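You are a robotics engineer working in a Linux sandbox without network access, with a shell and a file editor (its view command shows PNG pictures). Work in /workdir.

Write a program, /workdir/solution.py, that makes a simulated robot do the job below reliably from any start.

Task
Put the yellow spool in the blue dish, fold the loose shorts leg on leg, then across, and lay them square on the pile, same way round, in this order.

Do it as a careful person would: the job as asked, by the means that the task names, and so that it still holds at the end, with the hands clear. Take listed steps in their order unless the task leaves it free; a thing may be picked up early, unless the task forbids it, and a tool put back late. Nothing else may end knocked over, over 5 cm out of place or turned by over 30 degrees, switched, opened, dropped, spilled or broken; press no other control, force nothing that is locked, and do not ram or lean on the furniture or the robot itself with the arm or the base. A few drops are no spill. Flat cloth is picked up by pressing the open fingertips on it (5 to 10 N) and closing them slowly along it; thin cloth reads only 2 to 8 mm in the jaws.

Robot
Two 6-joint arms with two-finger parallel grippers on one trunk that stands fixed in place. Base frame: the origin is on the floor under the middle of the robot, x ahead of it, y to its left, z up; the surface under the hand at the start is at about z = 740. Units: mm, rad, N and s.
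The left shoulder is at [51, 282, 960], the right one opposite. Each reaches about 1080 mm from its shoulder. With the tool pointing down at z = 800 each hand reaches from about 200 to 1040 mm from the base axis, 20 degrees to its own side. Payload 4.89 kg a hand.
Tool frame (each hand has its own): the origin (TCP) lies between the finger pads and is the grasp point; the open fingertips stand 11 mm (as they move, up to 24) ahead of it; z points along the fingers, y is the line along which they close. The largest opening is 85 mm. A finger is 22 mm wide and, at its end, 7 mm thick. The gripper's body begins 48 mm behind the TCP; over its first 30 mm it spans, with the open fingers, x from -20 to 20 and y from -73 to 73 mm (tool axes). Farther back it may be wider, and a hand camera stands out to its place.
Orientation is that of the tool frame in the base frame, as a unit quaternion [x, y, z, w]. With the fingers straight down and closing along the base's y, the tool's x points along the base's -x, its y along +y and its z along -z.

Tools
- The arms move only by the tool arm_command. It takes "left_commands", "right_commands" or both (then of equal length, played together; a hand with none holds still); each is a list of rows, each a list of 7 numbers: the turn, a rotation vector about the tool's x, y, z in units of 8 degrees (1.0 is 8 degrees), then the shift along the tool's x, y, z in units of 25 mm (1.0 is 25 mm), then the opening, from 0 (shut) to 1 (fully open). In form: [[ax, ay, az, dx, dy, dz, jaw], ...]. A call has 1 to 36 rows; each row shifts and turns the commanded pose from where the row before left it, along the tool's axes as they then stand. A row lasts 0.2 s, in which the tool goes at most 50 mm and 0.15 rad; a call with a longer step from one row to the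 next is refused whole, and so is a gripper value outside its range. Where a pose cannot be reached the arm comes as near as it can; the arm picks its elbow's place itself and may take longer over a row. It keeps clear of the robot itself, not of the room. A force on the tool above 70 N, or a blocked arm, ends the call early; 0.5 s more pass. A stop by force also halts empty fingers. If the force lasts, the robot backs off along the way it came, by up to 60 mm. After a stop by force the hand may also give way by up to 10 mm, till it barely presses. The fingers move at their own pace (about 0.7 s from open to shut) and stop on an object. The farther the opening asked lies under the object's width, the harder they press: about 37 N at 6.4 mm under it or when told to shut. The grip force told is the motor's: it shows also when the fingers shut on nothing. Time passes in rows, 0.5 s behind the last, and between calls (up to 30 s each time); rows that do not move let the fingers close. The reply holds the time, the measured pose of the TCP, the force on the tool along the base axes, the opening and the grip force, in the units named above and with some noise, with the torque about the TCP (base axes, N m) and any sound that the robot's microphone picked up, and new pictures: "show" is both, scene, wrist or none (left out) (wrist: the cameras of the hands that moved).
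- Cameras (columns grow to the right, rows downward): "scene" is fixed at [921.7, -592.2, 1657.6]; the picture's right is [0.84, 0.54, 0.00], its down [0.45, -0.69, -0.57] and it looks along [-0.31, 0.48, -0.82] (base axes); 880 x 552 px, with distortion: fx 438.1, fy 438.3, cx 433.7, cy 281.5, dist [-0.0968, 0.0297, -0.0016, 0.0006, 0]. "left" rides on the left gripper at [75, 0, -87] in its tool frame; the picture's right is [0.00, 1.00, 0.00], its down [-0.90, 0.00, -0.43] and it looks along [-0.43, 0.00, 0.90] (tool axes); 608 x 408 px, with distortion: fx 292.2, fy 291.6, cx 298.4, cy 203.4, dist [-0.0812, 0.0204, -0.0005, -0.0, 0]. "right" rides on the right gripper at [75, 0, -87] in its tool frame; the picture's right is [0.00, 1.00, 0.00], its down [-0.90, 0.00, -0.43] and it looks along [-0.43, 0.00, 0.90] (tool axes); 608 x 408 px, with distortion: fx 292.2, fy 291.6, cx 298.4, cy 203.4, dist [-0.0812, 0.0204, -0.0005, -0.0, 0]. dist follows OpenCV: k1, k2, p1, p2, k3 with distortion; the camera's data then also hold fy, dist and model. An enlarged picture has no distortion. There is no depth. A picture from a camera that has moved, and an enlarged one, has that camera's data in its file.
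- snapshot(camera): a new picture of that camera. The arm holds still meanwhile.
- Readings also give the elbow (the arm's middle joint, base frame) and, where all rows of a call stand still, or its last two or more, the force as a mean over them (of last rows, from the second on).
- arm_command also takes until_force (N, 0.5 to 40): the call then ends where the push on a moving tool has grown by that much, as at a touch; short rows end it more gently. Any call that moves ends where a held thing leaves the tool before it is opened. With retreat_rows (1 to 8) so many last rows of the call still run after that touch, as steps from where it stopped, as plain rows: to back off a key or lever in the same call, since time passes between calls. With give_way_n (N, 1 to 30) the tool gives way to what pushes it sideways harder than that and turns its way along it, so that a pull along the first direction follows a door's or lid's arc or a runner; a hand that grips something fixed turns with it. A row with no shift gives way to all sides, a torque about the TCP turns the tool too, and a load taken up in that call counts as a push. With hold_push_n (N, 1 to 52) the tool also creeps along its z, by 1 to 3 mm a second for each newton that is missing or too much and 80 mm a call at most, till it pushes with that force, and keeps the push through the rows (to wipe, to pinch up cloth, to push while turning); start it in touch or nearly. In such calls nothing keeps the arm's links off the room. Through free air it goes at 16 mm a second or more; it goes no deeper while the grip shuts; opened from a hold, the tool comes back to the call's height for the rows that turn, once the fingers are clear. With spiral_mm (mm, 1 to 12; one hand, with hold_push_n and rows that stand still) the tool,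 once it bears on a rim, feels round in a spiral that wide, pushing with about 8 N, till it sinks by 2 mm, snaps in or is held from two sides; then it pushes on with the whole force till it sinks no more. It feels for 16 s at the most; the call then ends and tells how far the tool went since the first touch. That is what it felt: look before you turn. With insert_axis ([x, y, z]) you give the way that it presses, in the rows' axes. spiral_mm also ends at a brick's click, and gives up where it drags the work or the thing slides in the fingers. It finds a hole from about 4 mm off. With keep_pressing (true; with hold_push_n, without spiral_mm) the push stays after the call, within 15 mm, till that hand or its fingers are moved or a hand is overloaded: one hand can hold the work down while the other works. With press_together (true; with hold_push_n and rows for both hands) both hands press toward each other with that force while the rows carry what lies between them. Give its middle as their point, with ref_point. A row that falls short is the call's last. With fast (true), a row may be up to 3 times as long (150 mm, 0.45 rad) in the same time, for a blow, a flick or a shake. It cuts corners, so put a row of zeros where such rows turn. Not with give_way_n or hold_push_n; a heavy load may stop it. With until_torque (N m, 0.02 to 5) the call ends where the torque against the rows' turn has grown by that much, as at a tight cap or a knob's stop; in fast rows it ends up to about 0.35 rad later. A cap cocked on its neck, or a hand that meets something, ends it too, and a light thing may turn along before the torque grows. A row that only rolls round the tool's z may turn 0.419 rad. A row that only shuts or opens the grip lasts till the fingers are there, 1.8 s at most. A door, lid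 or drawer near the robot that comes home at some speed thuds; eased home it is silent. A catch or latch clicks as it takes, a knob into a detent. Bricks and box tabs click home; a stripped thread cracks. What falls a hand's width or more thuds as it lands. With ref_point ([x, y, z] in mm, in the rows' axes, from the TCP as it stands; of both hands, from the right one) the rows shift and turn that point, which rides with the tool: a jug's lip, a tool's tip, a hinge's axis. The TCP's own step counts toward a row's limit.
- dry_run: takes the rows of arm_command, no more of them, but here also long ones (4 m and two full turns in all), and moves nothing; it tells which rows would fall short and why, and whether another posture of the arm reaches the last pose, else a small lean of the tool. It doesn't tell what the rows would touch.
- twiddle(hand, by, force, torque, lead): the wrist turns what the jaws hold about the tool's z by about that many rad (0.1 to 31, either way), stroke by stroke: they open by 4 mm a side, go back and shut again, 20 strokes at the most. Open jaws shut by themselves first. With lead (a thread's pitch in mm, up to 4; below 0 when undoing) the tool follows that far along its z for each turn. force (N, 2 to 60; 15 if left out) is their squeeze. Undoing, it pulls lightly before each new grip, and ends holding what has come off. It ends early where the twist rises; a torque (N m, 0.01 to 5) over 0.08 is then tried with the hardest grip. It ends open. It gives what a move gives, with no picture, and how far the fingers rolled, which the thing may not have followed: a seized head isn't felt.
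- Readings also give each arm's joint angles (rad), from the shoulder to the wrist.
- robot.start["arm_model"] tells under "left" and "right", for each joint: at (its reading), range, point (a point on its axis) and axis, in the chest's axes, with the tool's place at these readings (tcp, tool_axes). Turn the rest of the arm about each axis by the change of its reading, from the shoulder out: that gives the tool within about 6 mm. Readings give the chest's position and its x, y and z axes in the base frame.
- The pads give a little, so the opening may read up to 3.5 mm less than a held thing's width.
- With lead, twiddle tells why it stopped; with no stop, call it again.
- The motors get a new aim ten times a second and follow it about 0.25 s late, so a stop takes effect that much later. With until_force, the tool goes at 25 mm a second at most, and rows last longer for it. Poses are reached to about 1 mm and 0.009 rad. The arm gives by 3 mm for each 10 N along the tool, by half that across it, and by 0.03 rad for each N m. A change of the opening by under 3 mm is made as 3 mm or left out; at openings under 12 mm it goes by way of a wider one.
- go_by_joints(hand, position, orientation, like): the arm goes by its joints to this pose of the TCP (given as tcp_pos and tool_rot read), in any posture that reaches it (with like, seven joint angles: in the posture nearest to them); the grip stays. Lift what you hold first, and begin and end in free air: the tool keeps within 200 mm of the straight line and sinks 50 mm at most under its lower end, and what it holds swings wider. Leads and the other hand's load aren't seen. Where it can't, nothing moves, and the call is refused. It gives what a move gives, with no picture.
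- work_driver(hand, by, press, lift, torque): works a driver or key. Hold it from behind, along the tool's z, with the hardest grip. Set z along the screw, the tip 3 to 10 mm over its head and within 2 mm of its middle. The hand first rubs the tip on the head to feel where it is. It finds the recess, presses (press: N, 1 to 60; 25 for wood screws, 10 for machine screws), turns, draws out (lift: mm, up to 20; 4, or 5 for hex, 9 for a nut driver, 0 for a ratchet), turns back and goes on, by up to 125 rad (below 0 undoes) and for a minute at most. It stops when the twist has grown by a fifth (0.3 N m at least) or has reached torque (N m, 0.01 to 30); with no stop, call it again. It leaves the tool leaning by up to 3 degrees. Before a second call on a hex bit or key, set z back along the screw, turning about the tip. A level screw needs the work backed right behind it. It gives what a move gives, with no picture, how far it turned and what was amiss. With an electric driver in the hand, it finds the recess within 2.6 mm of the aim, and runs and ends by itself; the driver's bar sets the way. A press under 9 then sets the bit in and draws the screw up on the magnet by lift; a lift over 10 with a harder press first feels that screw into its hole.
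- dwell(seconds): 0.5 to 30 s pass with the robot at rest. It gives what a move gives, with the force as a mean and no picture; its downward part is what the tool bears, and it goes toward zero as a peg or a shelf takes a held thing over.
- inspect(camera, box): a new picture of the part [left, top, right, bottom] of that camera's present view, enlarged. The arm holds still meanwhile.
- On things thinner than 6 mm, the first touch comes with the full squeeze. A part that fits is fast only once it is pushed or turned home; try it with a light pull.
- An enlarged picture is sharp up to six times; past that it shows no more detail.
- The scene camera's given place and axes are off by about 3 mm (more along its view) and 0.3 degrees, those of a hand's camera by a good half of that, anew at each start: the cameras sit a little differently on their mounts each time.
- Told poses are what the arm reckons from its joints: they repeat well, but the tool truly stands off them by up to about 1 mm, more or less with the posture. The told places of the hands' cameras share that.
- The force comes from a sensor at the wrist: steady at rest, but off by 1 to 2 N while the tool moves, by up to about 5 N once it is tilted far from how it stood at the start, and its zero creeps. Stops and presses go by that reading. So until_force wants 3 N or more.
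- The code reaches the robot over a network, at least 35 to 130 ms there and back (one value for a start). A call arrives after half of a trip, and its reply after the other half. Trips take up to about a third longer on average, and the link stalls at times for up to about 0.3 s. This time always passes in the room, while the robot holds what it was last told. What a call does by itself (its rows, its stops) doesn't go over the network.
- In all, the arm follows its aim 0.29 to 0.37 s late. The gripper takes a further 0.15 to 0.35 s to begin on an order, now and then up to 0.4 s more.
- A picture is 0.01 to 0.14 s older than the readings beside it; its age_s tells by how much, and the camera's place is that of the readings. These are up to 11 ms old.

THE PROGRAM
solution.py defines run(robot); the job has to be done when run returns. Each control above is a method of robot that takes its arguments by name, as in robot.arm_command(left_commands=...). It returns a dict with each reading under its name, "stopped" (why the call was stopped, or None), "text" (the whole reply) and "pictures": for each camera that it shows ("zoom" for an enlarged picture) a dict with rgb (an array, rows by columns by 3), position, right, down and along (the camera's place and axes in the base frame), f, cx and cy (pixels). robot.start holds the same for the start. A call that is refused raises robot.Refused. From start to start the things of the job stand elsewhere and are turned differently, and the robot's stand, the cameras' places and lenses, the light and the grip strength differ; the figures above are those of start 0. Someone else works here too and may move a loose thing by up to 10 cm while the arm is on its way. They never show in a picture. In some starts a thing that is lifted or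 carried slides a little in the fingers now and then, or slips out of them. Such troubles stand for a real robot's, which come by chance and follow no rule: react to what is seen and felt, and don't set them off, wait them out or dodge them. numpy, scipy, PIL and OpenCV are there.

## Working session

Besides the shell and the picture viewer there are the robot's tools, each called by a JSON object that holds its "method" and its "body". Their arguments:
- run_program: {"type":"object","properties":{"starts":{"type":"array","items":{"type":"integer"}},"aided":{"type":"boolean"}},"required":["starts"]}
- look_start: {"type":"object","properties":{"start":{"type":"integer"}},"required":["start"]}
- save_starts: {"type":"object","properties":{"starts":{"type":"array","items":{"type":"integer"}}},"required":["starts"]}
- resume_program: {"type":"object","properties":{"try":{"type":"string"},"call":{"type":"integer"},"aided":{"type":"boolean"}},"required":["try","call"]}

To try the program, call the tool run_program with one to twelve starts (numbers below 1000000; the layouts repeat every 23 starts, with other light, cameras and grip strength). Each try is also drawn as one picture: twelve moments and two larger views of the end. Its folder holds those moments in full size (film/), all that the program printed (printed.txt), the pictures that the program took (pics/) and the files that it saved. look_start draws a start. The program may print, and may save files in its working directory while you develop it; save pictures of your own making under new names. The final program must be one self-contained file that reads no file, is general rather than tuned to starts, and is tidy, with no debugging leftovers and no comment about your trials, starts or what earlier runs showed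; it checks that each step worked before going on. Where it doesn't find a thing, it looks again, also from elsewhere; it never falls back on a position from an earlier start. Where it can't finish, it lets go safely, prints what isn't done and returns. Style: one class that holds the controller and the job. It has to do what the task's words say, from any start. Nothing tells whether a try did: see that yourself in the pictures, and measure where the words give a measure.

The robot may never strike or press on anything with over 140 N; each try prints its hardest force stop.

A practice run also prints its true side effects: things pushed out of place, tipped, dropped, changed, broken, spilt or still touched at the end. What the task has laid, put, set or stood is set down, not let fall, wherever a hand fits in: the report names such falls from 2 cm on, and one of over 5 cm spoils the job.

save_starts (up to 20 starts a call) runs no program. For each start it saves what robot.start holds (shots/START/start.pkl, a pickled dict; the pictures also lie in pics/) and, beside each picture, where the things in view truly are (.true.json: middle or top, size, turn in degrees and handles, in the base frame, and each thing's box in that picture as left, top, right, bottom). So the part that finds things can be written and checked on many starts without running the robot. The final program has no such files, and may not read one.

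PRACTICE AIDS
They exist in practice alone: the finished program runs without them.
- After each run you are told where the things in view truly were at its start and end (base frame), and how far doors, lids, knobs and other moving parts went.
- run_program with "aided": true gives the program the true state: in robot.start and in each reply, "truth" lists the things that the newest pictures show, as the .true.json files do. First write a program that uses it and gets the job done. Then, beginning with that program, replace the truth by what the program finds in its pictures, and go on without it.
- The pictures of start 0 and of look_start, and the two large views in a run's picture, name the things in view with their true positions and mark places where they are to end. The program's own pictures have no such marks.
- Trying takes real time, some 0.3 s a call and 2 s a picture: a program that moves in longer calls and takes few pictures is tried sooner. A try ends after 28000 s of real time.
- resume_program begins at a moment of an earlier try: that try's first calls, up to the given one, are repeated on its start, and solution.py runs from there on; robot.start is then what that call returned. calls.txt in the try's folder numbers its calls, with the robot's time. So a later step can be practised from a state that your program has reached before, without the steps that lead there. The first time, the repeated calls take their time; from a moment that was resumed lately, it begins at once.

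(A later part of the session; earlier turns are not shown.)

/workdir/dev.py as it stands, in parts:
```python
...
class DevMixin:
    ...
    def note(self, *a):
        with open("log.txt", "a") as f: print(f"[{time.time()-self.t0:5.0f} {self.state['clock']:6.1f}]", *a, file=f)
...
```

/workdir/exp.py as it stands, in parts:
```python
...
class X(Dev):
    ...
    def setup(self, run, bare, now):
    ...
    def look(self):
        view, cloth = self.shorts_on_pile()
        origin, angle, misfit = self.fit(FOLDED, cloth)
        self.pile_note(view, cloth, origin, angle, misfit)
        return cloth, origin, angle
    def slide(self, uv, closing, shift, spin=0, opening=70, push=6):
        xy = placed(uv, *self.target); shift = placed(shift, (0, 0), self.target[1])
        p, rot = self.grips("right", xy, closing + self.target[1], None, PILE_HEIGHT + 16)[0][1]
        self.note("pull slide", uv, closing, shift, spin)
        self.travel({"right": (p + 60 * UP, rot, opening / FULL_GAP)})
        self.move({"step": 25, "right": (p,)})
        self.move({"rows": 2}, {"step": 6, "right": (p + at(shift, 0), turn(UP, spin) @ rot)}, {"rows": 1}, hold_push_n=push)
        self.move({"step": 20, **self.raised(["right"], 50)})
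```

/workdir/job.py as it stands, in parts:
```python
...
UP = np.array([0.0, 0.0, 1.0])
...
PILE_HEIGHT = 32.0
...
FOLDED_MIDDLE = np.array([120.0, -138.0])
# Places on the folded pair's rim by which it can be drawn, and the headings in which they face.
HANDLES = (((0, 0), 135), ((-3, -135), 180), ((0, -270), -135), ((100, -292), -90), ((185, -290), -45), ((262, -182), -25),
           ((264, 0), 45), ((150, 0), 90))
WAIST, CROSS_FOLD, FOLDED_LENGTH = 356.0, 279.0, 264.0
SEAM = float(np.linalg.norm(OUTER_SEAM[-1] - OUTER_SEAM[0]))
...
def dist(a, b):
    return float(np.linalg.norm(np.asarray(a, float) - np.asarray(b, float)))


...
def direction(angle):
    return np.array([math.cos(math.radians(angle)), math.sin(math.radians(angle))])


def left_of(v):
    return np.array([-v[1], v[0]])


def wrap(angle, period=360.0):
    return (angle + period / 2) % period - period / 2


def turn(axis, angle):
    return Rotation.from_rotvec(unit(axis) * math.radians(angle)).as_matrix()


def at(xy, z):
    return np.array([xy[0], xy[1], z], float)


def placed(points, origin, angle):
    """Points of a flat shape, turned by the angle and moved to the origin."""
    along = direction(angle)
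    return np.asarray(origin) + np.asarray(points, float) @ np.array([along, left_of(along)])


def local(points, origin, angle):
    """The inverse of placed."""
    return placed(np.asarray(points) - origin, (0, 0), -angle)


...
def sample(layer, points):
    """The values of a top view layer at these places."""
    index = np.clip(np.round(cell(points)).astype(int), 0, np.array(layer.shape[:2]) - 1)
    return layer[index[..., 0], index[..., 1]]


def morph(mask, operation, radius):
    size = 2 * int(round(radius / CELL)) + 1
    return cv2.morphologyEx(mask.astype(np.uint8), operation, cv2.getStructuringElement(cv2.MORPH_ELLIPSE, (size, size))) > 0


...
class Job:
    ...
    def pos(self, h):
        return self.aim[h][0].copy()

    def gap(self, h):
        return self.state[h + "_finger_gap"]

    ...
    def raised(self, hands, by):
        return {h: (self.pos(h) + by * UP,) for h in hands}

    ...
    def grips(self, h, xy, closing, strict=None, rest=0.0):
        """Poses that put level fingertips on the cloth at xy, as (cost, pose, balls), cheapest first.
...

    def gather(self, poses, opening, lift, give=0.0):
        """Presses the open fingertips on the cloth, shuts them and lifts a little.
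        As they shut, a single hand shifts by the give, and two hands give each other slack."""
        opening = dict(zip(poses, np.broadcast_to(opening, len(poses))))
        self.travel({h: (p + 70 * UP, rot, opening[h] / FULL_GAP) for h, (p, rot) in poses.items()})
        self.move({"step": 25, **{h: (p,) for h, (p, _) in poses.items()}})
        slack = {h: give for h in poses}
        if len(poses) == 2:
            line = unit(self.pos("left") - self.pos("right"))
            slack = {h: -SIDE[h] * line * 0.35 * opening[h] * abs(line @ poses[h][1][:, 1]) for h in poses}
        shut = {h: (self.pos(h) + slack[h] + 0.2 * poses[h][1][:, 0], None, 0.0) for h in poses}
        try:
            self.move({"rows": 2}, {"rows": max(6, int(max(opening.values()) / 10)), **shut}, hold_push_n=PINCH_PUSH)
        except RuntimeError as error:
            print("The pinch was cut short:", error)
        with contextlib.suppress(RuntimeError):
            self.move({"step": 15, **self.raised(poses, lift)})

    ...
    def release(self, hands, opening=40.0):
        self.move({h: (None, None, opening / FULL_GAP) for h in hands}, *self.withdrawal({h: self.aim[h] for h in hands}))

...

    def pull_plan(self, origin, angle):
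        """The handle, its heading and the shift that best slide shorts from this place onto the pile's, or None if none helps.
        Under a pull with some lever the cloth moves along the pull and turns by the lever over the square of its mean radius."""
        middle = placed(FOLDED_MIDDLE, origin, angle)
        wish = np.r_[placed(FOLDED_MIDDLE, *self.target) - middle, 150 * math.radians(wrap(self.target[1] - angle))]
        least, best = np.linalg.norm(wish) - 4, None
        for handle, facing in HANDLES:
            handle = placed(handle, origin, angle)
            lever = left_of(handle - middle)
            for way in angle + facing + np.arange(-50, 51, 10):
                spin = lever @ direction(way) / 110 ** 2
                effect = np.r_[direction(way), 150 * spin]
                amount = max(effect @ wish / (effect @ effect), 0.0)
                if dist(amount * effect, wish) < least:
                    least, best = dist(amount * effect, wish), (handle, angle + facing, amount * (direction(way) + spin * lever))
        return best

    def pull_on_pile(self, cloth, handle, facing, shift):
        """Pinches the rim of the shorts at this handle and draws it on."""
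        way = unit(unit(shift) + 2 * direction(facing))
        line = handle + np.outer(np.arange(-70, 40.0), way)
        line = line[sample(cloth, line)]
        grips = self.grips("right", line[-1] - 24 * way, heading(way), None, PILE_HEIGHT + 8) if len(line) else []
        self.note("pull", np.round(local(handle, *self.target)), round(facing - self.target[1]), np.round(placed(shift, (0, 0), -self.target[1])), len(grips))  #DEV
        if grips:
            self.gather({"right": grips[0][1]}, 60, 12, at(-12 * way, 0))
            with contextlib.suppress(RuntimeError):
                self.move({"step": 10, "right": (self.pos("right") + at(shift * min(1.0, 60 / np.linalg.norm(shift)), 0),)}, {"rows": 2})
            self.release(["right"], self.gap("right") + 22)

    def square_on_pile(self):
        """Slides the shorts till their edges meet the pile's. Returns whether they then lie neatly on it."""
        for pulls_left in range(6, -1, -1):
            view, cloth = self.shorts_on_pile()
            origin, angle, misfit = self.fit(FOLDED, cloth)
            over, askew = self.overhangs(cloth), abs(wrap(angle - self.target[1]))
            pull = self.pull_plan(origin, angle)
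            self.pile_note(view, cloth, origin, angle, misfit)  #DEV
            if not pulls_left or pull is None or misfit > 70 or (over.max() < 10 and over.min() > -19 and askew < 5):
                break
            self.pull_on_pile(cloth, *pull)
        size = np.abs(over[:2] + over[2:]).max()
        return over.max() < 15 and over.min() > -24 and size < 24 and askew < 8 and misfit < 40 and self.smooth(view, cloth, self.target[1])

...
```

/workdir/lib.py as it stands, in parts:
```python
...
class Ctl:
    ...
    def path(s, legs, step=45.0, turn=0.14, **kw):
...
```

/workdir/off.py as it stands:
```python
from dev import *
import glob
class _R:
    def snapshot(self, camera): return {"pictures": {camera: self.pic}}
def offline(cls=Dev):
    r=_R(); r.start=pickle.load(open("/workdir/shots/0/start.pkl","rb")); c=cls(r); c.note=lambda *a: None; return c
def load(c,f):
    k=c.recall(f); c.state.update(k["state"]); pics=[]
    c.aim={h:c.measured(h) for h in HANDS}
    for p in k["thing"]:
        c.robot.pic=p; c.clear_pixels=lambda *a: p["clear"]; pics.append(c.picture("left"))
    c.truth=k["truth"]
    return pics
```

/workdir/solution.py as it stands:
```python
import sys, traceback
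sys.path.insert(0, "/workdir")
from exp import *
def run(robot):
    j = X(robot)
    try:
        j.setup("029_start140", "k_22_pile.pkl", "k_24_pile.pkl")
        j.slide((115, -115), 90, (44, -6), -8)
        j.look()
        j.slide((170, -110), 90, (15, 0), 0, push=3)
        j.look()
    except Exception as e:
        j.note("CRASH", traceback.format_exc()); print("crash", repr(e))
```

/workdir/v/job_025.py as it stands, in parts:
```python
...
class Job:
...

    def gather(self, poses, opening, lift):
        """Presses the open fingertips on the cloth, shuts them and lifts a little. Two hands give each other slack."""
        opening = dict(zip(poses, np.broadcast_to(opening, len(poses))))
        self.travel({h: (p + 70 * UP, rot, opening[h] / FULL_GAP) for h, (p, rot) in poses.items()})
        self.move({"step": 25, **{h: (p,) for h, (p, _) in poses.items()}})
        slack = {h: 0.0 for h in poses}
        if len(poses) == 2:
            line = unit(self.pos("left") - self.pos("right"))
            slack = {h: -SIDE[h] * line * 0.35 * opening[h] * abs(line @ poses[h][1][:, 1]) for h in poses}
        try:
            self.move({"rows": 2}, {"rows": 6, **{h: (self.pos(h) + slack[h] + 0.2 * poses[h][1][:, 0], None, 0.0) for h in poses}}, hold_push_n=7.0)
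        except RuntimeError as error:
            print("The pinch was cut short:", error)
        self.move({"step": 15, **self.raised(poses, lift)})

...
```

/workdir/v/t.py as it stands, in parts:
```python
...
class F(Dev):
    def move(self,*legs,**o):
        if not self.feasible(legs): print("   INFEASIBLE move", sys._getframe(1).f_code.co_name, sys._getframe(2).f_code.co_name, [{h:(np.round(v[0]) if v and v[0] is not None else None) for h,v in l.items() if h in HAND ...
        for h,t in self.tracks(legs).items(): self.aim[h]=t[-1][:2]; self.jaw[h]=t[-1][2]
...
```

View /workdir/v/s.jpg

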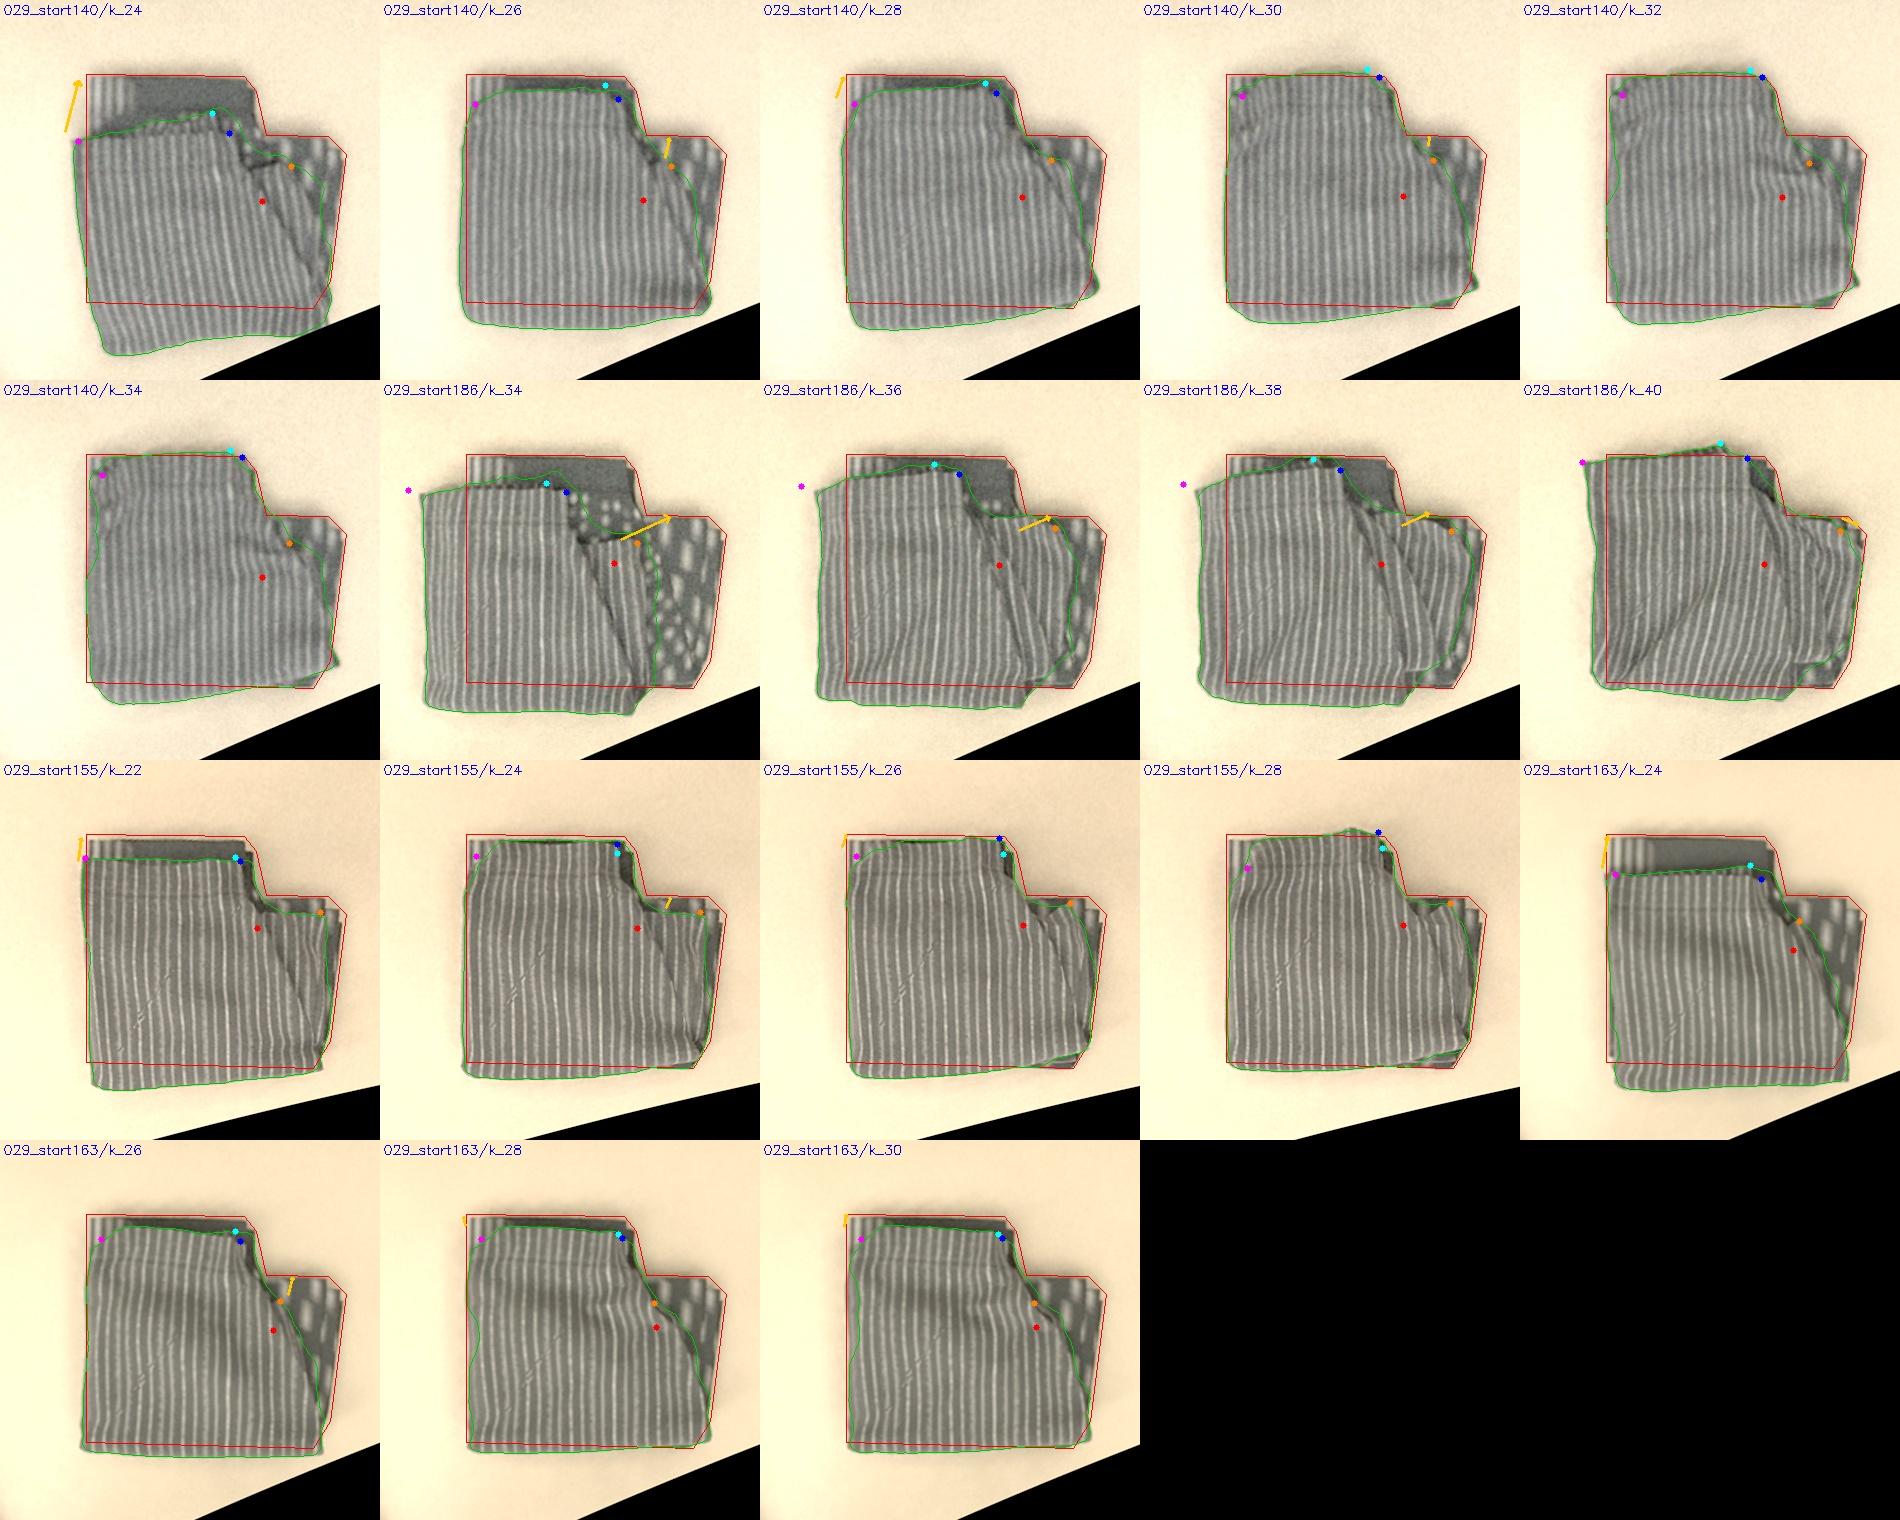

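```bash
cd /workdir; cat v/p.py; python3 - <<'E'
s=open('/workdir/exp.py').read()
s=s.replace('''        self.move({"step": 25, "right": (p,)})
        self.move({"rows": 2}, {"step": 6, "right": (p + at(shift, 0),''','''        self.move({"step": 25, "right": (p,)})
        self.move({"step": 4, "right": (p - 32 * UP,)}, until_force=push - 1); p = self.pos("right")
        self.move({"rows": 1}, {"step": 6, "right": (p + at(shift, 0),''')
open('/workdir/exp.py','w').write(s)
E
sed -i 's/push=3)/push=4)/' solution.py
```

```text
import sys,re; sys.path.insert(0,"/workdir")
from off import *
c=offline(); ims=[]; c.show=lambda *a,**k: None; px=int(sys.argv[1])
for d in sys.argv[2:]:
    fs=sorted(glob.glob(d+"/k_*_pile.pkl"))
    for i,f in enumerate(fs):
        pics=load(c,f); c.look_at_pile=lambda: pics; c.note=lambda *a: None
        log=open(d+"/log.txt").read(); n=int(f.split("k_")[1].split("_")[0])
        if re.search(rf"kept {n} pile\n[^\n]*\] fit",log): c.bare_pile=c.chart(pics,44); continue
        try: view,cloth=c.shorts_on_pile()
        except RuntimeError as e: print(f,e); continue
        o,a,m=c.fit(FOLDED,cloth); c.note=lambda *a: print(f[5:-9],*a[1:]); c.pile_note(view,cloth,o,a,m); pull=c.pull_plan(o,a)
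        k=px/440; P=placed(np.dstack(np.meshgrid(np.linspace(350,-90,px),np.linspace(100,-340,px),indexing="ij")),*c.target)
        u,v,_=project(pics[0],np.dstack([P,np.full(P.shape[:2],784)])); im=cv2.remap(pics[0]["rgb"],u.astype(np.float32),v.astype(np.float32),cv2.INTER_CUBIC).astype(np.float32)
        im=np.ascontiguousarray((np.clip(im/np.percentile(im,85),0,1)**.6*255).astype(np.uint8)[...,::-1]); q=lambda p: np.int32(np.round(((100,350)-np.array(p)[...,::-1])*k))
        cv2.polylines(im,[q(FOLDED)],True,(0,0,255),1); cv2.polylines(im,[q(local(outline(cloth),*c.target))],True,(0,200,0),1)
        if pull: cv2.arrowedLine(im,*(tuple(q(local(p,*c.target)).tolist()) for p in (pull[0],pull[0]+pull[2])),(0,200,255),2)
        t=c.true_cloth()
        if t:
            for p,col in zip(t["own_corners"]+[t["neck"]],[(0,0,255),(0,128,255),(255,255,0),(255,0,0),(255,0,255)]): cv2.circle(im,tuple(q(local(p[:2],*c.target)).tolist()),3,col,-1)
        cv2.putText(im,f[5:-9],(3,14),0,0.45,(255,0,0),1); ims.append(im)
        if os.environ.get("D"): ims.append(np.dstack([np.clip(sample(c.dbg,P)*150,0,255).astype(np.uint8)]*3))
n=1920//px; ims+=[np.zeros_like(ims[0])]*(-len(ims)%min(n,len(ims)))
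cv2.imwrite("v/s.jpg",np.vstack([np.hstack(ims[i:i+n]) for i in range(0,len(ims),n)]))
```

{"method": "resume_program", "body": {"try": "029_start140", "call": 116, "aided": true}}

```text
start 140: the program ran to its end; ended at 295 s after 16 calls; force stops 0; side effects: none; picture: runs/031_start140/film.png
truly, at the start (base frame, mm): yellow spool middle [468.0, -125.0, 758.0], turned -155.0 degrees; fold dish top [535.0, -300.0, 744.0], turned 5.0 degrees; loose pinstripe shorts middle [568.0, 206.0, 776.0], its own corners (two of the hem, then the upper outer ends) [[520.0, 222.0, 741.0], [515.0, 104.0, 741.0], [624.0, 83.0, 744.0], [659.0, 229.0, 742.0]], the middle of its top edge [582.0, 129.0, 741.0], 18% lying open; blue dish middle [535.0, -300.0, 751.0], turned 5.0 degrees
truly, at the end (base frame, mm): yellow spool middle [533.0, -300.0, 762.0], turned 5.0 degrees; fold dish top [535.0, -300.0, 744.0], turned 5.0 degrees; loose pinstripe shorts middle [597.0, -651.0, 780.0], its own corners (two of the hem, then the upper outer ends) [[607.0, -745.0, 774.0], [630.0, -791.0, 774.0], [735.0, -737.0, 774.0], [722.0, -750.0, 779.0]], the middle of its top edge [775.0, -578.0, 797.0], 28% lying open; folded pinstripe shorts middle [642.0, -701.0, 764.0], turned -113.0 degrees
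```

```bash
cd /workdir; cut -c1-220 runs/031_start140/log.txt
```

```text
[    7  267.6] kept 1 pile
[    7  267.6] pull slide (115, -115) 90 [ 38.2 -22.7] -8
[    9  269.8]  cmd 7  R[639, -663, 875] g69.9 F[0.5, -1.2, 0.5] miss 2  
[   14  271.2]  cmd 3  R[640, -663, 814] g69.9 F[0.6, -0.8, -0.4] miss 2  
[   30  273.1]  cmd 8 {'until_force': 5} R[640, -664, 799] g70.3 F[-1.3, -1.5, 2.7] miss 17 stopped in row 7 (right hand): the force on the tool changed by as much as was asked; the commanded pose now lies on the row's l
[   66  275.8]  cmd 10 {'hold_push_n': 6} R[677, -686, 794] g70.3 F[-2.1, -0.2, 4.2] miss 5  
[   82  277.1]  cmd 3  R[677, -686, 842] g69.9 F[-0.4, -0.7, 0.1] miss 2  
[   88  279.5]  cmd 8  L[430, 520, 1140] g31.1 F[0.3, -0.1, -0.4] R[694, -683, 1200] g85.1 F[0.2, -0.1, -0.1] miss 2  
[   92  281.1] kept 2 pile
[   92  281.1] on pile off [-36.   6.] 6.3 misfit 32 over(near,right,far,left) [ 41. -18. -37.  14.] area 66920.0 | true [[118, -204], [157, -237], [232, -147], [221, -163], [205, 13]] 809.0
[   92  281.1] truth end [[607.0, -745.0, 774.0], [630.0, -791.0, 775.0], [734.0, -737.0, 774.0], [718.0, -747.0, 779.0]] [772.0, -579.0, 799.0] 0.28 809.0
[   92  281.1] pull slide (170, -110) 90 [13.8 -5.9] 0
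[   95  284.2]  cmd 7  R[692, -679, 873] g69.2 F[-0.1, -0.7, -0.7] miss 1  
[  100  285.6]  cmd 3  R[692, -679, 813] g69.2 F[-0.3, -0.8, -0.4] miss 1  
[  128  287.6]  cmd 8 {'until_force': 3} R[692, -679, 795] g69.6 F[-0.7, -1.0, 2.5] miss 13 stopped in row 7 (right hand): the force on the tool changed by as much as was asked; the commanded pose now lies on the row's l
[  161  289.3]  cmd 5 {'hold_push_n': 4} R[705, -684, 795] g69.6 F[-4.2, 0.4, 5.2] miss 1  
[  179  290.7]  cmd 3  R[706, -685, 843] g69.2 F[0.4, -0.9, -0.8] miss 2  
[  181  293.0]  cmd 8  L[430, 520, 1140] g31.1 F[-0.6, -0.3, -0.3] R[697, -684, 1201] g85.1 F[-0.3, -0.4, -0.8] miss 2  
[  185  294.6] kept 4 pile
[  185  294.6] on pile off [-33.   6.] 5.4 misfit 36 over(near,right,far,left) [ 40. -17. -31.  15.] area 68244.0 | true [[118, -204], [157, -237], [233, -147], [226, -164], [208, 15]] 809.0
[  185  294.6] truth end [[607.0, -745.0, 774.0], [630.0, -791.0, 774.0], [735.0, -737.0, 774.0], [722.0, -750.0, 779.0]] [775.0, -578.0, 797.0] 0.28 809.0
```

```bash
cd /workdir; cat >> exp.py <<'E'
    def tug(self, uv, closing, shift, spin=0, opening=85, give=0, flatten=0, lift=10):
        xy = placed(uv, *self.target); shift = placed(shift, (0, 0), self.target[1]); way = direction(closing + self.target[1])
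        p, rot = self.grips("right", xy, closing + self.target[1], None, PILE_HEIGHT + 4)[0][1]
        self.note("pull tug", uv, closing, shift, spin)
        self.gather({"right": (p, rot)}, opening, lift, at(-give * way, 0))
        self.move({"step": 10, "right": (self.pos("right") + at(shift, 0), turn(UP, spin) @ rot)}, {"rows": 2})
        if flatten:
            self.move({"step": 10, **self.raised(["right"], -lift)})
            self.move({"rows": 1}, {"rows": 6, "right": (self.pos("right") + at(give * way, 0), None, opening / FULL_GAP)}, {"rows": 2}, hold_push_n=flatten)
            self.move({"step": 20, **self.raised(["right"], 50)})
        else:
            self.release(["right"], self.gap("right") + 22)
E
sed -i 's/if re.search(rf"kept {n} pile\\n\[^\\n\]\*\\\] fit",log)/if n==1 or re.search(rf"kept {n} pile\\n[^\\n]*\\] fit",log)/' v/p.py; grep -n "n==1" v/p.py | cut -c1-80
cat > solution.py <<'E'
import sys, traceback
sys.path.insert(0, "/workdir")
from exp import *
def run(robot):
    j = X(robot)
    try:
        j.setup("029_start140", "k_22_pile.pkl", "k_24_pile.pkl")
        j.tug((110, -115), 90, (44, -6), -8, flatten=5)
        j.look()
    except Exception as e:
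        j.note("CRASH", traceback.format_exc()); print("crash", repr(e))
E
```

```text
9:        if n==1 or re.search(rf"kept {n} pile\n[^\n]*\] fit",log): c.bare_pile
```

{"method": "resume_program", "body": {"try": "029_start140", "call": 116, "aided": true}}

```text
start 140: the program ran to its end; ended at 294 s after 11 calls; force stops 0; side effects: none; picture: runs/032_start140/film.png
truly, at the start (base frame, mm): yellow spool middle [468.0, -125.0, 758.0], turned -155.0 degrees; fold dish top [535.0, -300.0, 744.0], turned 5.0 degrees; loose pinstripe shorts middle [568.0, 206.0, 776.0], its own corners (two of the hem, then the upper outer ends) [[520.0, 222.0, 741.0], [515.0, 104.0, 741.0], [624.0, 83.0, 744.0], [659.0, 229.0, 742.0]], the middle of its top edge [582.0, 129.0, 741.0], 18% lying open; blue dish middle [535.0, -300.0, 751.0], turned 5.0 degrees
truly, at the end (base frame, mm): yellow spool middle [533.0, -300.0, 762.0], turned 5.0 degrees; fold dish top [535.0, -300.0, 744.0], turned 5.0 degrees; loose pinstripe shorts middle [614.0, -664.0, 784.0], its own corners (two of the hem, then the upper outer ends) [[606.0, -746.0, 774.0], [640.0, -792.0, 773.0], [742.0, -766.0, 774.0], [718.0, -770.0, 778.0]], the middle of its top edge [791.0, -609.0, 795.0], 27% lying open; folded pinstripe shorts middle [642.0, -701.0, 764.0], turned -113.0 degrees
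```

```bash
cd /workdir; cut -c1-220 runs/032_start140/log.txt; python3 v/p.py 380 runs/031_start140 runs/032_start140 2>&1 | tail -3 | cut -c1-100
```

```text
[    7  267.6] kept 1 pile
[    7  267.6] pull tug (110, -115) 90 [ 38.2 -22.7] -8
[    9  269.8]  cmd 7  R[635, -661, 873] g85.1 F[0.0, -1.5, 0.1] miss 2  
[   15  271.1]  cmd 3  R[635, -661, 802] g85.1 F[0.3, -1.1, -0.1] miss 2  
[   94  276.3]  cmd 10 {'hold_push_n': 8.0} R[636, -661, 806] g10.0 F[1.6, -0.9, 7.5] miss 5  
[  105  277.2]  cmd 1  R[635, -661, 812] g10.0 F[0.4, -0.2, 1.0] miss 4  
[  131  279.3]  cmd 7  R[673, -683, 812] g9.6 F[-1.7, 0.5, 0.4] miss 4  
[  142  280.2]  cmd 1  R[673, -684, 805] g9.6 F[-1.6, -0.9, 6.3] miss 1  
[  229  288.8]  cmd 9 {'hold_push_n': 5} R[673, -684, 790] g85.1 F[-0.7, -0.2, 3.2] miss 16  
[  242  290.1]  cmd 3  R[673, -684, 839] g85.1 F[0.0, -1.7, -0.3] miss 1  
[  245  292.4]  cmd 8  L[430, 520, 1140] g31.1 F[-0.1, 0.4, -1.0] R[693, -685, 1200] g85.1 F[0.1, -0.7, -0.8] miss 3  
[  248  294.0] kept 2 pile
[  249  294.0] on pile off [-20.  -2.] 2.3 misfit 40 over(near,right,far,left) [ 23. -17.  -6.  -4.] area 68572.0 | true [[118, -205], [167, -235], [251, -171], [230, -184], [235, -7]] 817.0
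[  249  294.0] truth end [[606.0, -746.0, 774.0], [640.0, -792.0, 773.0], [742.0, -766.0, 774.0], [718.0, -770.0, 778.0]] [791.0, -609.0, 795.0] 0.27 817.0
031_start140/k_02 off [-36.   6.] 6.3 misfit 32 over(near,right,far,left) [ 41. -18. -37.  14.] area
031_start140/k_04 off [-33.   6.] 5.4 misfit 36 over(near,right,far,left) [ 40. -17. -31.  15.] area
032_start140/k_02 off [-20.  -2.] 2.3 misfit 40 over(near,right,far,left) [ 23. -17.  -6.  -4.] area
```

View /workdir/v/s.jpg

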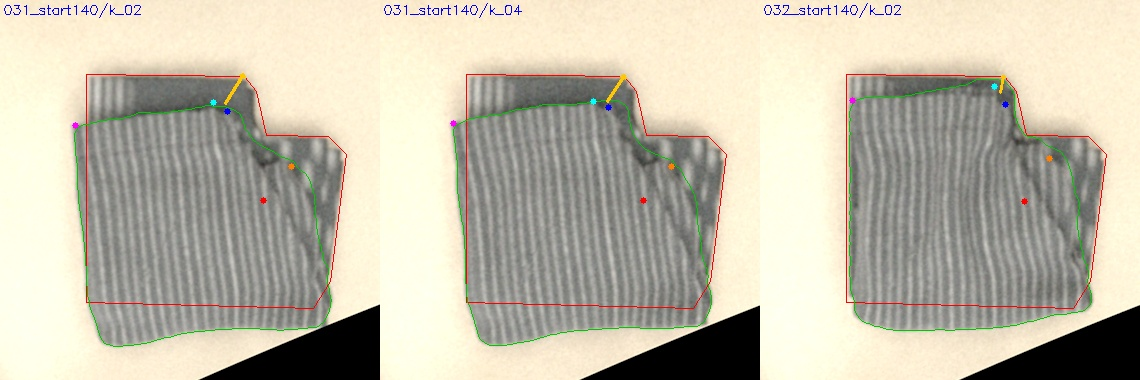

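```bash
cd /workdir; cat > solution.py <<'E'
import sys, traceback
sys.path.insert(0, "/workdir")
from exp import *
def run(robot):
    j = X(robot)
    try:
        j.setup("029_start140", "k_22_pile.pkl", "k_24_pile.pkl")
        j.tug((125, -255), 0, (42, -28), 0, opening=48, lift=14)
        j.look()
        j.tug((188, -45), 90, (52, -12), -8, opening=40, lift=14)
        j.look()
    except Exception as e:
        j.note("CRASH", traceback.format_exc()); print("crash", repr(e))
E
```

```text
(no output)
```

{"method": "resume_program", "body": {"try": "029_start140", "call": 116, "aided": true}}

```text
start 140: the program ran to its end; ended at 315 s after 18 calls; force stops 0; side effects: none; picture: runs/033_start140/film.png
truly, at the start (base frame, mm): yellow spool middle [468.0, -125.0, 758.0], turned -155.0 degrees; fold dish top [535.0, -300.0, 744.0], turned 5.0 degrees; loose pinstripe shorts middle [568.0, 206.0, 776.0], its own corners (two of the hem, then the upper outer ends) [[520.0, 222.0, 741.0], [515.0, 104.0, 741.0], [624.0, 83.0, 744.0], [659.0, 229.0, 742.0]], the middle of its top edge [582.0, 129.0, 741.0], 18% lying open; blue dish middle [535.0, -300.0, 751.0], turned 5.0 degrees
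truly, at the end (base frame, mm): yellow spool middle [533.0, -300.0, 762.0], turned 5.0 degrees; fold dish top [535.0, -300.0, 744.0], turned 5.0 degrees; loose pinstripe shorts middle [615.0, -687.0, 783.0], its own corners (two of the hem, then the upper outer ends) [[620.0, -748.0, 773.0], [659.0, -834.0, 785.0], [768.0, -762.0, 774.0], [751.0, -768.0, 786.0]], the middle of its top edge [793.0, -609.0, 799.0], 29% lying open; folded pinstripe shorts middle [642.0, -701.0, 764.0], turned -113.0 degrees
```

```bash
cd /workdir; cut -c1-220 runs/033_start140/log.txt | grep -E "hold|on pile|CRASH"; python3 v/p.py 480 runs/033_start140 2>&1 | tail -3 | cut -c1-100
```

```text
[  115  281.1]  cmd 8 {'hold_push_n': 8.0} R[593, -795, 799] g7.0 F[-1.9, 0.7, 8.4] miss 3  
[  189  292.0] on pile off [-30. -18.] 17.0 misfit 17 over(near,right,far,left) [ 47.  16. -22.   5.] area 69088.0 | true [[131, -202], [200, -264], [244, -145], [225, -169], [183, 2]] 807.0
[  301  304.5]  cmd 8 {'hold_push_n': 8.0} R[735, -628, 802] g6.7 F[-1.9, -2.8, 8.8] miss 3  
[  363  314.6] on pile off [-10. -14.] 8.0 misfit 27 over(near,right,far,left) [28. 12. -2. -3.] area 70444.0 | true [[131, -202], [201, -266], [273, -157], [260, -169], [236, -6]] 810.0
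033_start140/k_02 off [-30. -18.] 17.0 misfit 17 over(near,right,far,left) [ 47.  16. -22.   5.] are
033_start140/k_04 off [-10. -14.] 8.0 misfit 27 over(near,right,far,left) [28. 12. -2. -3.] area 704
```

View /workdir/v/s.jpg

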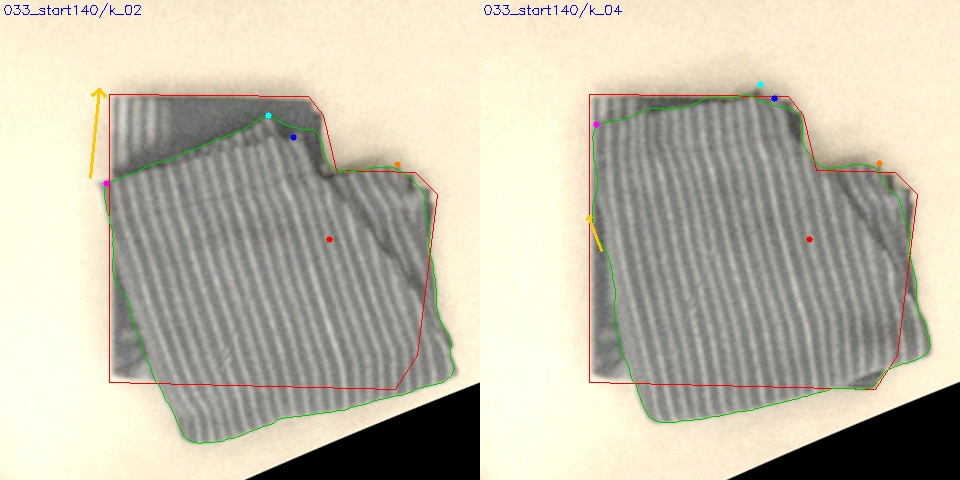

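```bash
cd /workdir; python3 - <<'E'
s=open('job.py').read()
a=s.index("HANDLES = "); b=s.index("WAIST, CROSS_FOLD")
s=s[:a]+'''HANDLES = (((264, -40), 0), ((263, -145), 0), ((150, -298), -85), ((55, -286), -95),
           ((-6, -225), 180), ((-1, -45), 180), ((45, 0), 90), ((220, 0), 90))
'''+s[b:]
a=s.index("    def pull_plan(self"); b=s.index("    def square_on_pile(self")
s=s[:a]+'''    def pull_plan(self, origin, angle):
        """The handle, its heading, the shift and the turn that best slide shorts from this place onto the pile's, or None if
        none helps. Pulled with some lever, they move along the pull and turn by the lever over their mean radius squared."""
        middle = placed(FOLDED_MIDDLE, origin, angle)
        wish = np.r_[placed(FOLDED_MIDDLE, *self.target) - middle, 150 * math.radians(wrap(self.target[1] - angle))]
        least, best = np.linalg.norm(wish) - 3, None
        for handle, facing in HANDLES:
            handle = placed(handle, origin, angle) - 22 * direction(angle + facing)
            lever = left_of(handle - middle)
            for way in angle + facing + np.arange(-60, 61, 10):
                spin = lever @ direction(way) / 130 ** 2
                effect = np.r_[direction(way), 150 * spin]
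                amount = np.clip(effect @ wish / (effect @ effect), 0, 45)
                if dist(amount * effect, wish) < least:
                    least = dist(amount * effect, wish)
                    best = handle, angle + facing, amount * (direction(way) + spin * lever), math.degrees(amount * spin)
        return best

    def pull_on_pile(self, cloth, handle, facing, shift, spin):
        """Takes a small pinch of the shorts just within their rim at this handle and draws them on."""
        line = handle + np.outer(np.arange(-70, 50.0), direction(facing))
        line = line[sample(morph(cloth, cv2.MORPH_ERODE, 22), line)]
        grips = self.grips("right", line[-1], facing + 90, None, PILE_HEIGHT + 4) if len(line) else []
        self.note("pull", np.round(local(handle, *self.target)), round(facing - self.target[1]), np.round(placed(shift, (0, 0), -self.target[1])), round(spin), len(grips))  #DEV
        if grips:
            self.gather({"right": grips[0][1]}, 42, 14)
            with contextlib.suppress(RuntimeError):
                self.move({"step": 10, "right": (self.pos("right") + at(shift, 0), turn(UP, spin) @ self.aim["right"][1])}, {"rows": 2})
            self.release(["right"], self.gap("right") + 22)

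'''+s[b:]
s=s.replace('''    def gather(self, poses, opening, lift, give=0.0):
        """Presses the open fingertips on the cloth, shuts them and lifts a little.
        As they shut, a single hand shifts by the give, and two hands give each other slack."""''','''    def gather(self, poses, opening, lift):
        """Presses the open fingertips on the cloth, shuts them and lifts a little. Two hands give each other slack as they shut."""''')
s=s.replace("slack = {h: give for h in poses}","slack = dict.fromkeys(poses, 0.0)")
open('job.py','w').write(s)
E
cat > solution.py <<'E'
import sys, traceback
sys.path.insert(0, "/workdir")
from exp import *
def run(robot):
    j = X(robot)
    try:
        j.setup("029_start140", "k_22_pile.pkl", "k_24_pile.pkl")
        j.square_on_pile()
    except Exception as e:
        j.note("CRASH", traceback.format_exc()); print("crash", repr(e))
E
python3 v/p.py 320 runs/029_start14[0256] runs/029_start1[56][035] runs/033_start140 | cut -c1-100 | tail -3
```

```text
029_start163/k_30 off [-11.  -1.] 1.2 misfit 54 over(near,right,far,left) [  3. -17. -13.  -2.] area
033_start140/k_02 off [-30. -18.] 17.0 misfit 17 over(near,right,far,left) [ 47.  16. -22.   5.] are
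033_start140/k_04 off [-10. -14.] 8.0 misfit 27 over(near,right,far,left) [28. 12. -2. -3.] area 704
```

{"method": "resume_program", "body": {"try": "029_start140", "call": 116, "aided": true}}

```text
start 140: the program ran to its end; ended at 391 s after 57 calls; force stops 0; side effects: none; picture: runs/034_start140/film.png
truly, at the start (base frame, mm): yellow spool middle [468.0, -125.0, 758.0], turned -155.0 degrees; fold dish top [535.0, -300.0, 744.0], turned 5.0 degrees; loose pinstripe shorts middle [568.0, 206.0, 776.0], its own corners (two of the hem, then the upper outer ends) [[520.0, 222.0, 741.0], [515.0, 104.0, 741.0], [624.0, 83.0, 744.0], [659.0, 229.0, 742.0]], the middle of its top edge [582.0, 129.0, 741.0], 18% lying open; blue dish middle [535.0, -300.0, 751.0], turned 5.0 degrees
truly, at the end (base frame, mm): yellow spool middle [533.0, -300.0, 762.0], turned 5.0 degrees; fold dish top [535.0, -300.0, 744.0], turned 5.0 degrees; loose pinstripe shorts middle [663.0, -621.0, 780.0], its own corners (two of the hem, then the upper outer ends) [[591.0, -709.0, 775.0], [591.0, -744.0, 786.0], [738.0, -777.0, 775.0], [704.0, -786.0, 781.0]], the middle of its top edge [843.0, -687.0, 786.0], 29% lying open; folded pinstripe shorts middle [642.0, -701.0, 764.0], turned -113.0 degrees
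```

```bash
cd /workdir; cut -c1-220 runs/034_start140/log.txt | grep -E "hold|on pile|CRASH|pull|neat"; python3 v/p.py 380 runs/034_start140 2>&1 | tail -1 | cut -c1-100
```

```text
[   10  270.2] on pile off [-44.   6.] 8.5 misfit 30 over(near,right,far,left) [ 53. -18. -42.  15.] area 67528.0 | true [[118, -203], [157, -237], [220, -146], [196, -165], [186, 9]] 812.0
[   10  270.2] pull [ 196. -121.] 8 [ 45. -20.] -5 12
[   59  278.0]  cmd 8 {'hold_push_n': 8.0} R[711, -701, 802] g3.7 F[0.0, -1.1, 8.2] miss 2  
[  109  286.9] on pile off [-30.  -1.] 2.1 misfit 41 over(near,right,far,left) [ 35. -17. -30.  -1.] area 66732.0 | true [[118, -204], [157, -237], [238, -159], [231, -178], [220, -10]] 810.0
[  109  286.9] pull [ 212. -142.] 2 [29. -7.] -1 6
[  226  299.3]  cmd 8 {'hold_push_n': 8.0} R[719, -725, 803] g8.5 F[-0.8, -3.6, 8.1] miss 1  
[  270  307.8] on pile off [-18.   0.] 0.9 misfit 46 over(near,right,far,left) [ 25. -17.  -4.  -0.] area 69628.0 | true [[119, -205], [157, -237], [263, -156], [256, -179], [243, -17]] 817.0
[  270  307.8] pull [ 223. -143.] 1 [17. -5.] -1 6
[  316  315.3]  cmd 8 {'hold_push_n': 8.0} R[733, -730, 803] g8.5 F[-0.2, -1.4, 8.5] miss 2  
[  357  323.5] on pile off [-4. 13.] 109.4 misfit 30 over(near,right,far,left) [ 21. -17.  15.   0.] area 69036.0 | true [[119, -205], [157, -237], [275, -154], [272, -177], [257, -27]] 814.0
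[  357  323.5] pull [-17. -42.] 109 [57. 94.] -24 16
[  462  335.9]  cmd 8 {'hold_push_n': 8.0} R[544, -571, 803] g8.5 F[0.6, -0.6, 7.9] miss 1  
[  532  347.7] on pile off [-10.  39.] -22.6 misfit 31 over(near,right,far,left) [ 40. -62.  23.  60.] area 68368.0 | true [[89, -190], [108, -224], [256, -171], [238, -192], [290, -37]] 809.0
[  532  347.7] pull [   3. -191.] -118 [ 50. -80.] 20 16
[  623  360.2]  cmd 8 {'hold_push_n': 8.0} R[515, -680, 801] g8.1 F[0.2, -1.6, 9.2] miss 1  
[  699  370.7] on pile off [-4. 21.] 106.3 misfit 34 over(near,right,far,left) [ 13. -30.  12.  17.] area 69756.0 | true [[115, -216], [144, -249], [265, -171], [250, -200], [275, -38]] 809.0
[  699  370.7] pull [-13. -27.] 106 [62. 91.] -24 16
[  749  379.2]  cmd 8 {'hold_push_n': 8.0} R[548, -584, 804] g7.0 F[-2.4, 0.0, 9.4] miss 3  
[  823  391.2] on pile off [ 2. 46.] -29.7 misfit 38 over(near,right,far,left) [ 34. -76.  40.  73.] area 68524.0 | true [[89, -177], [103, -209], [251, -182], [224, -204], [313, -59]] 813.0
[  823  391.2] neat False
034_start140/k_14 off [ 2. 46.] -29.7 misfit 38 over(near,right,far,left) [ 34. -76.  40.  73.] area
```

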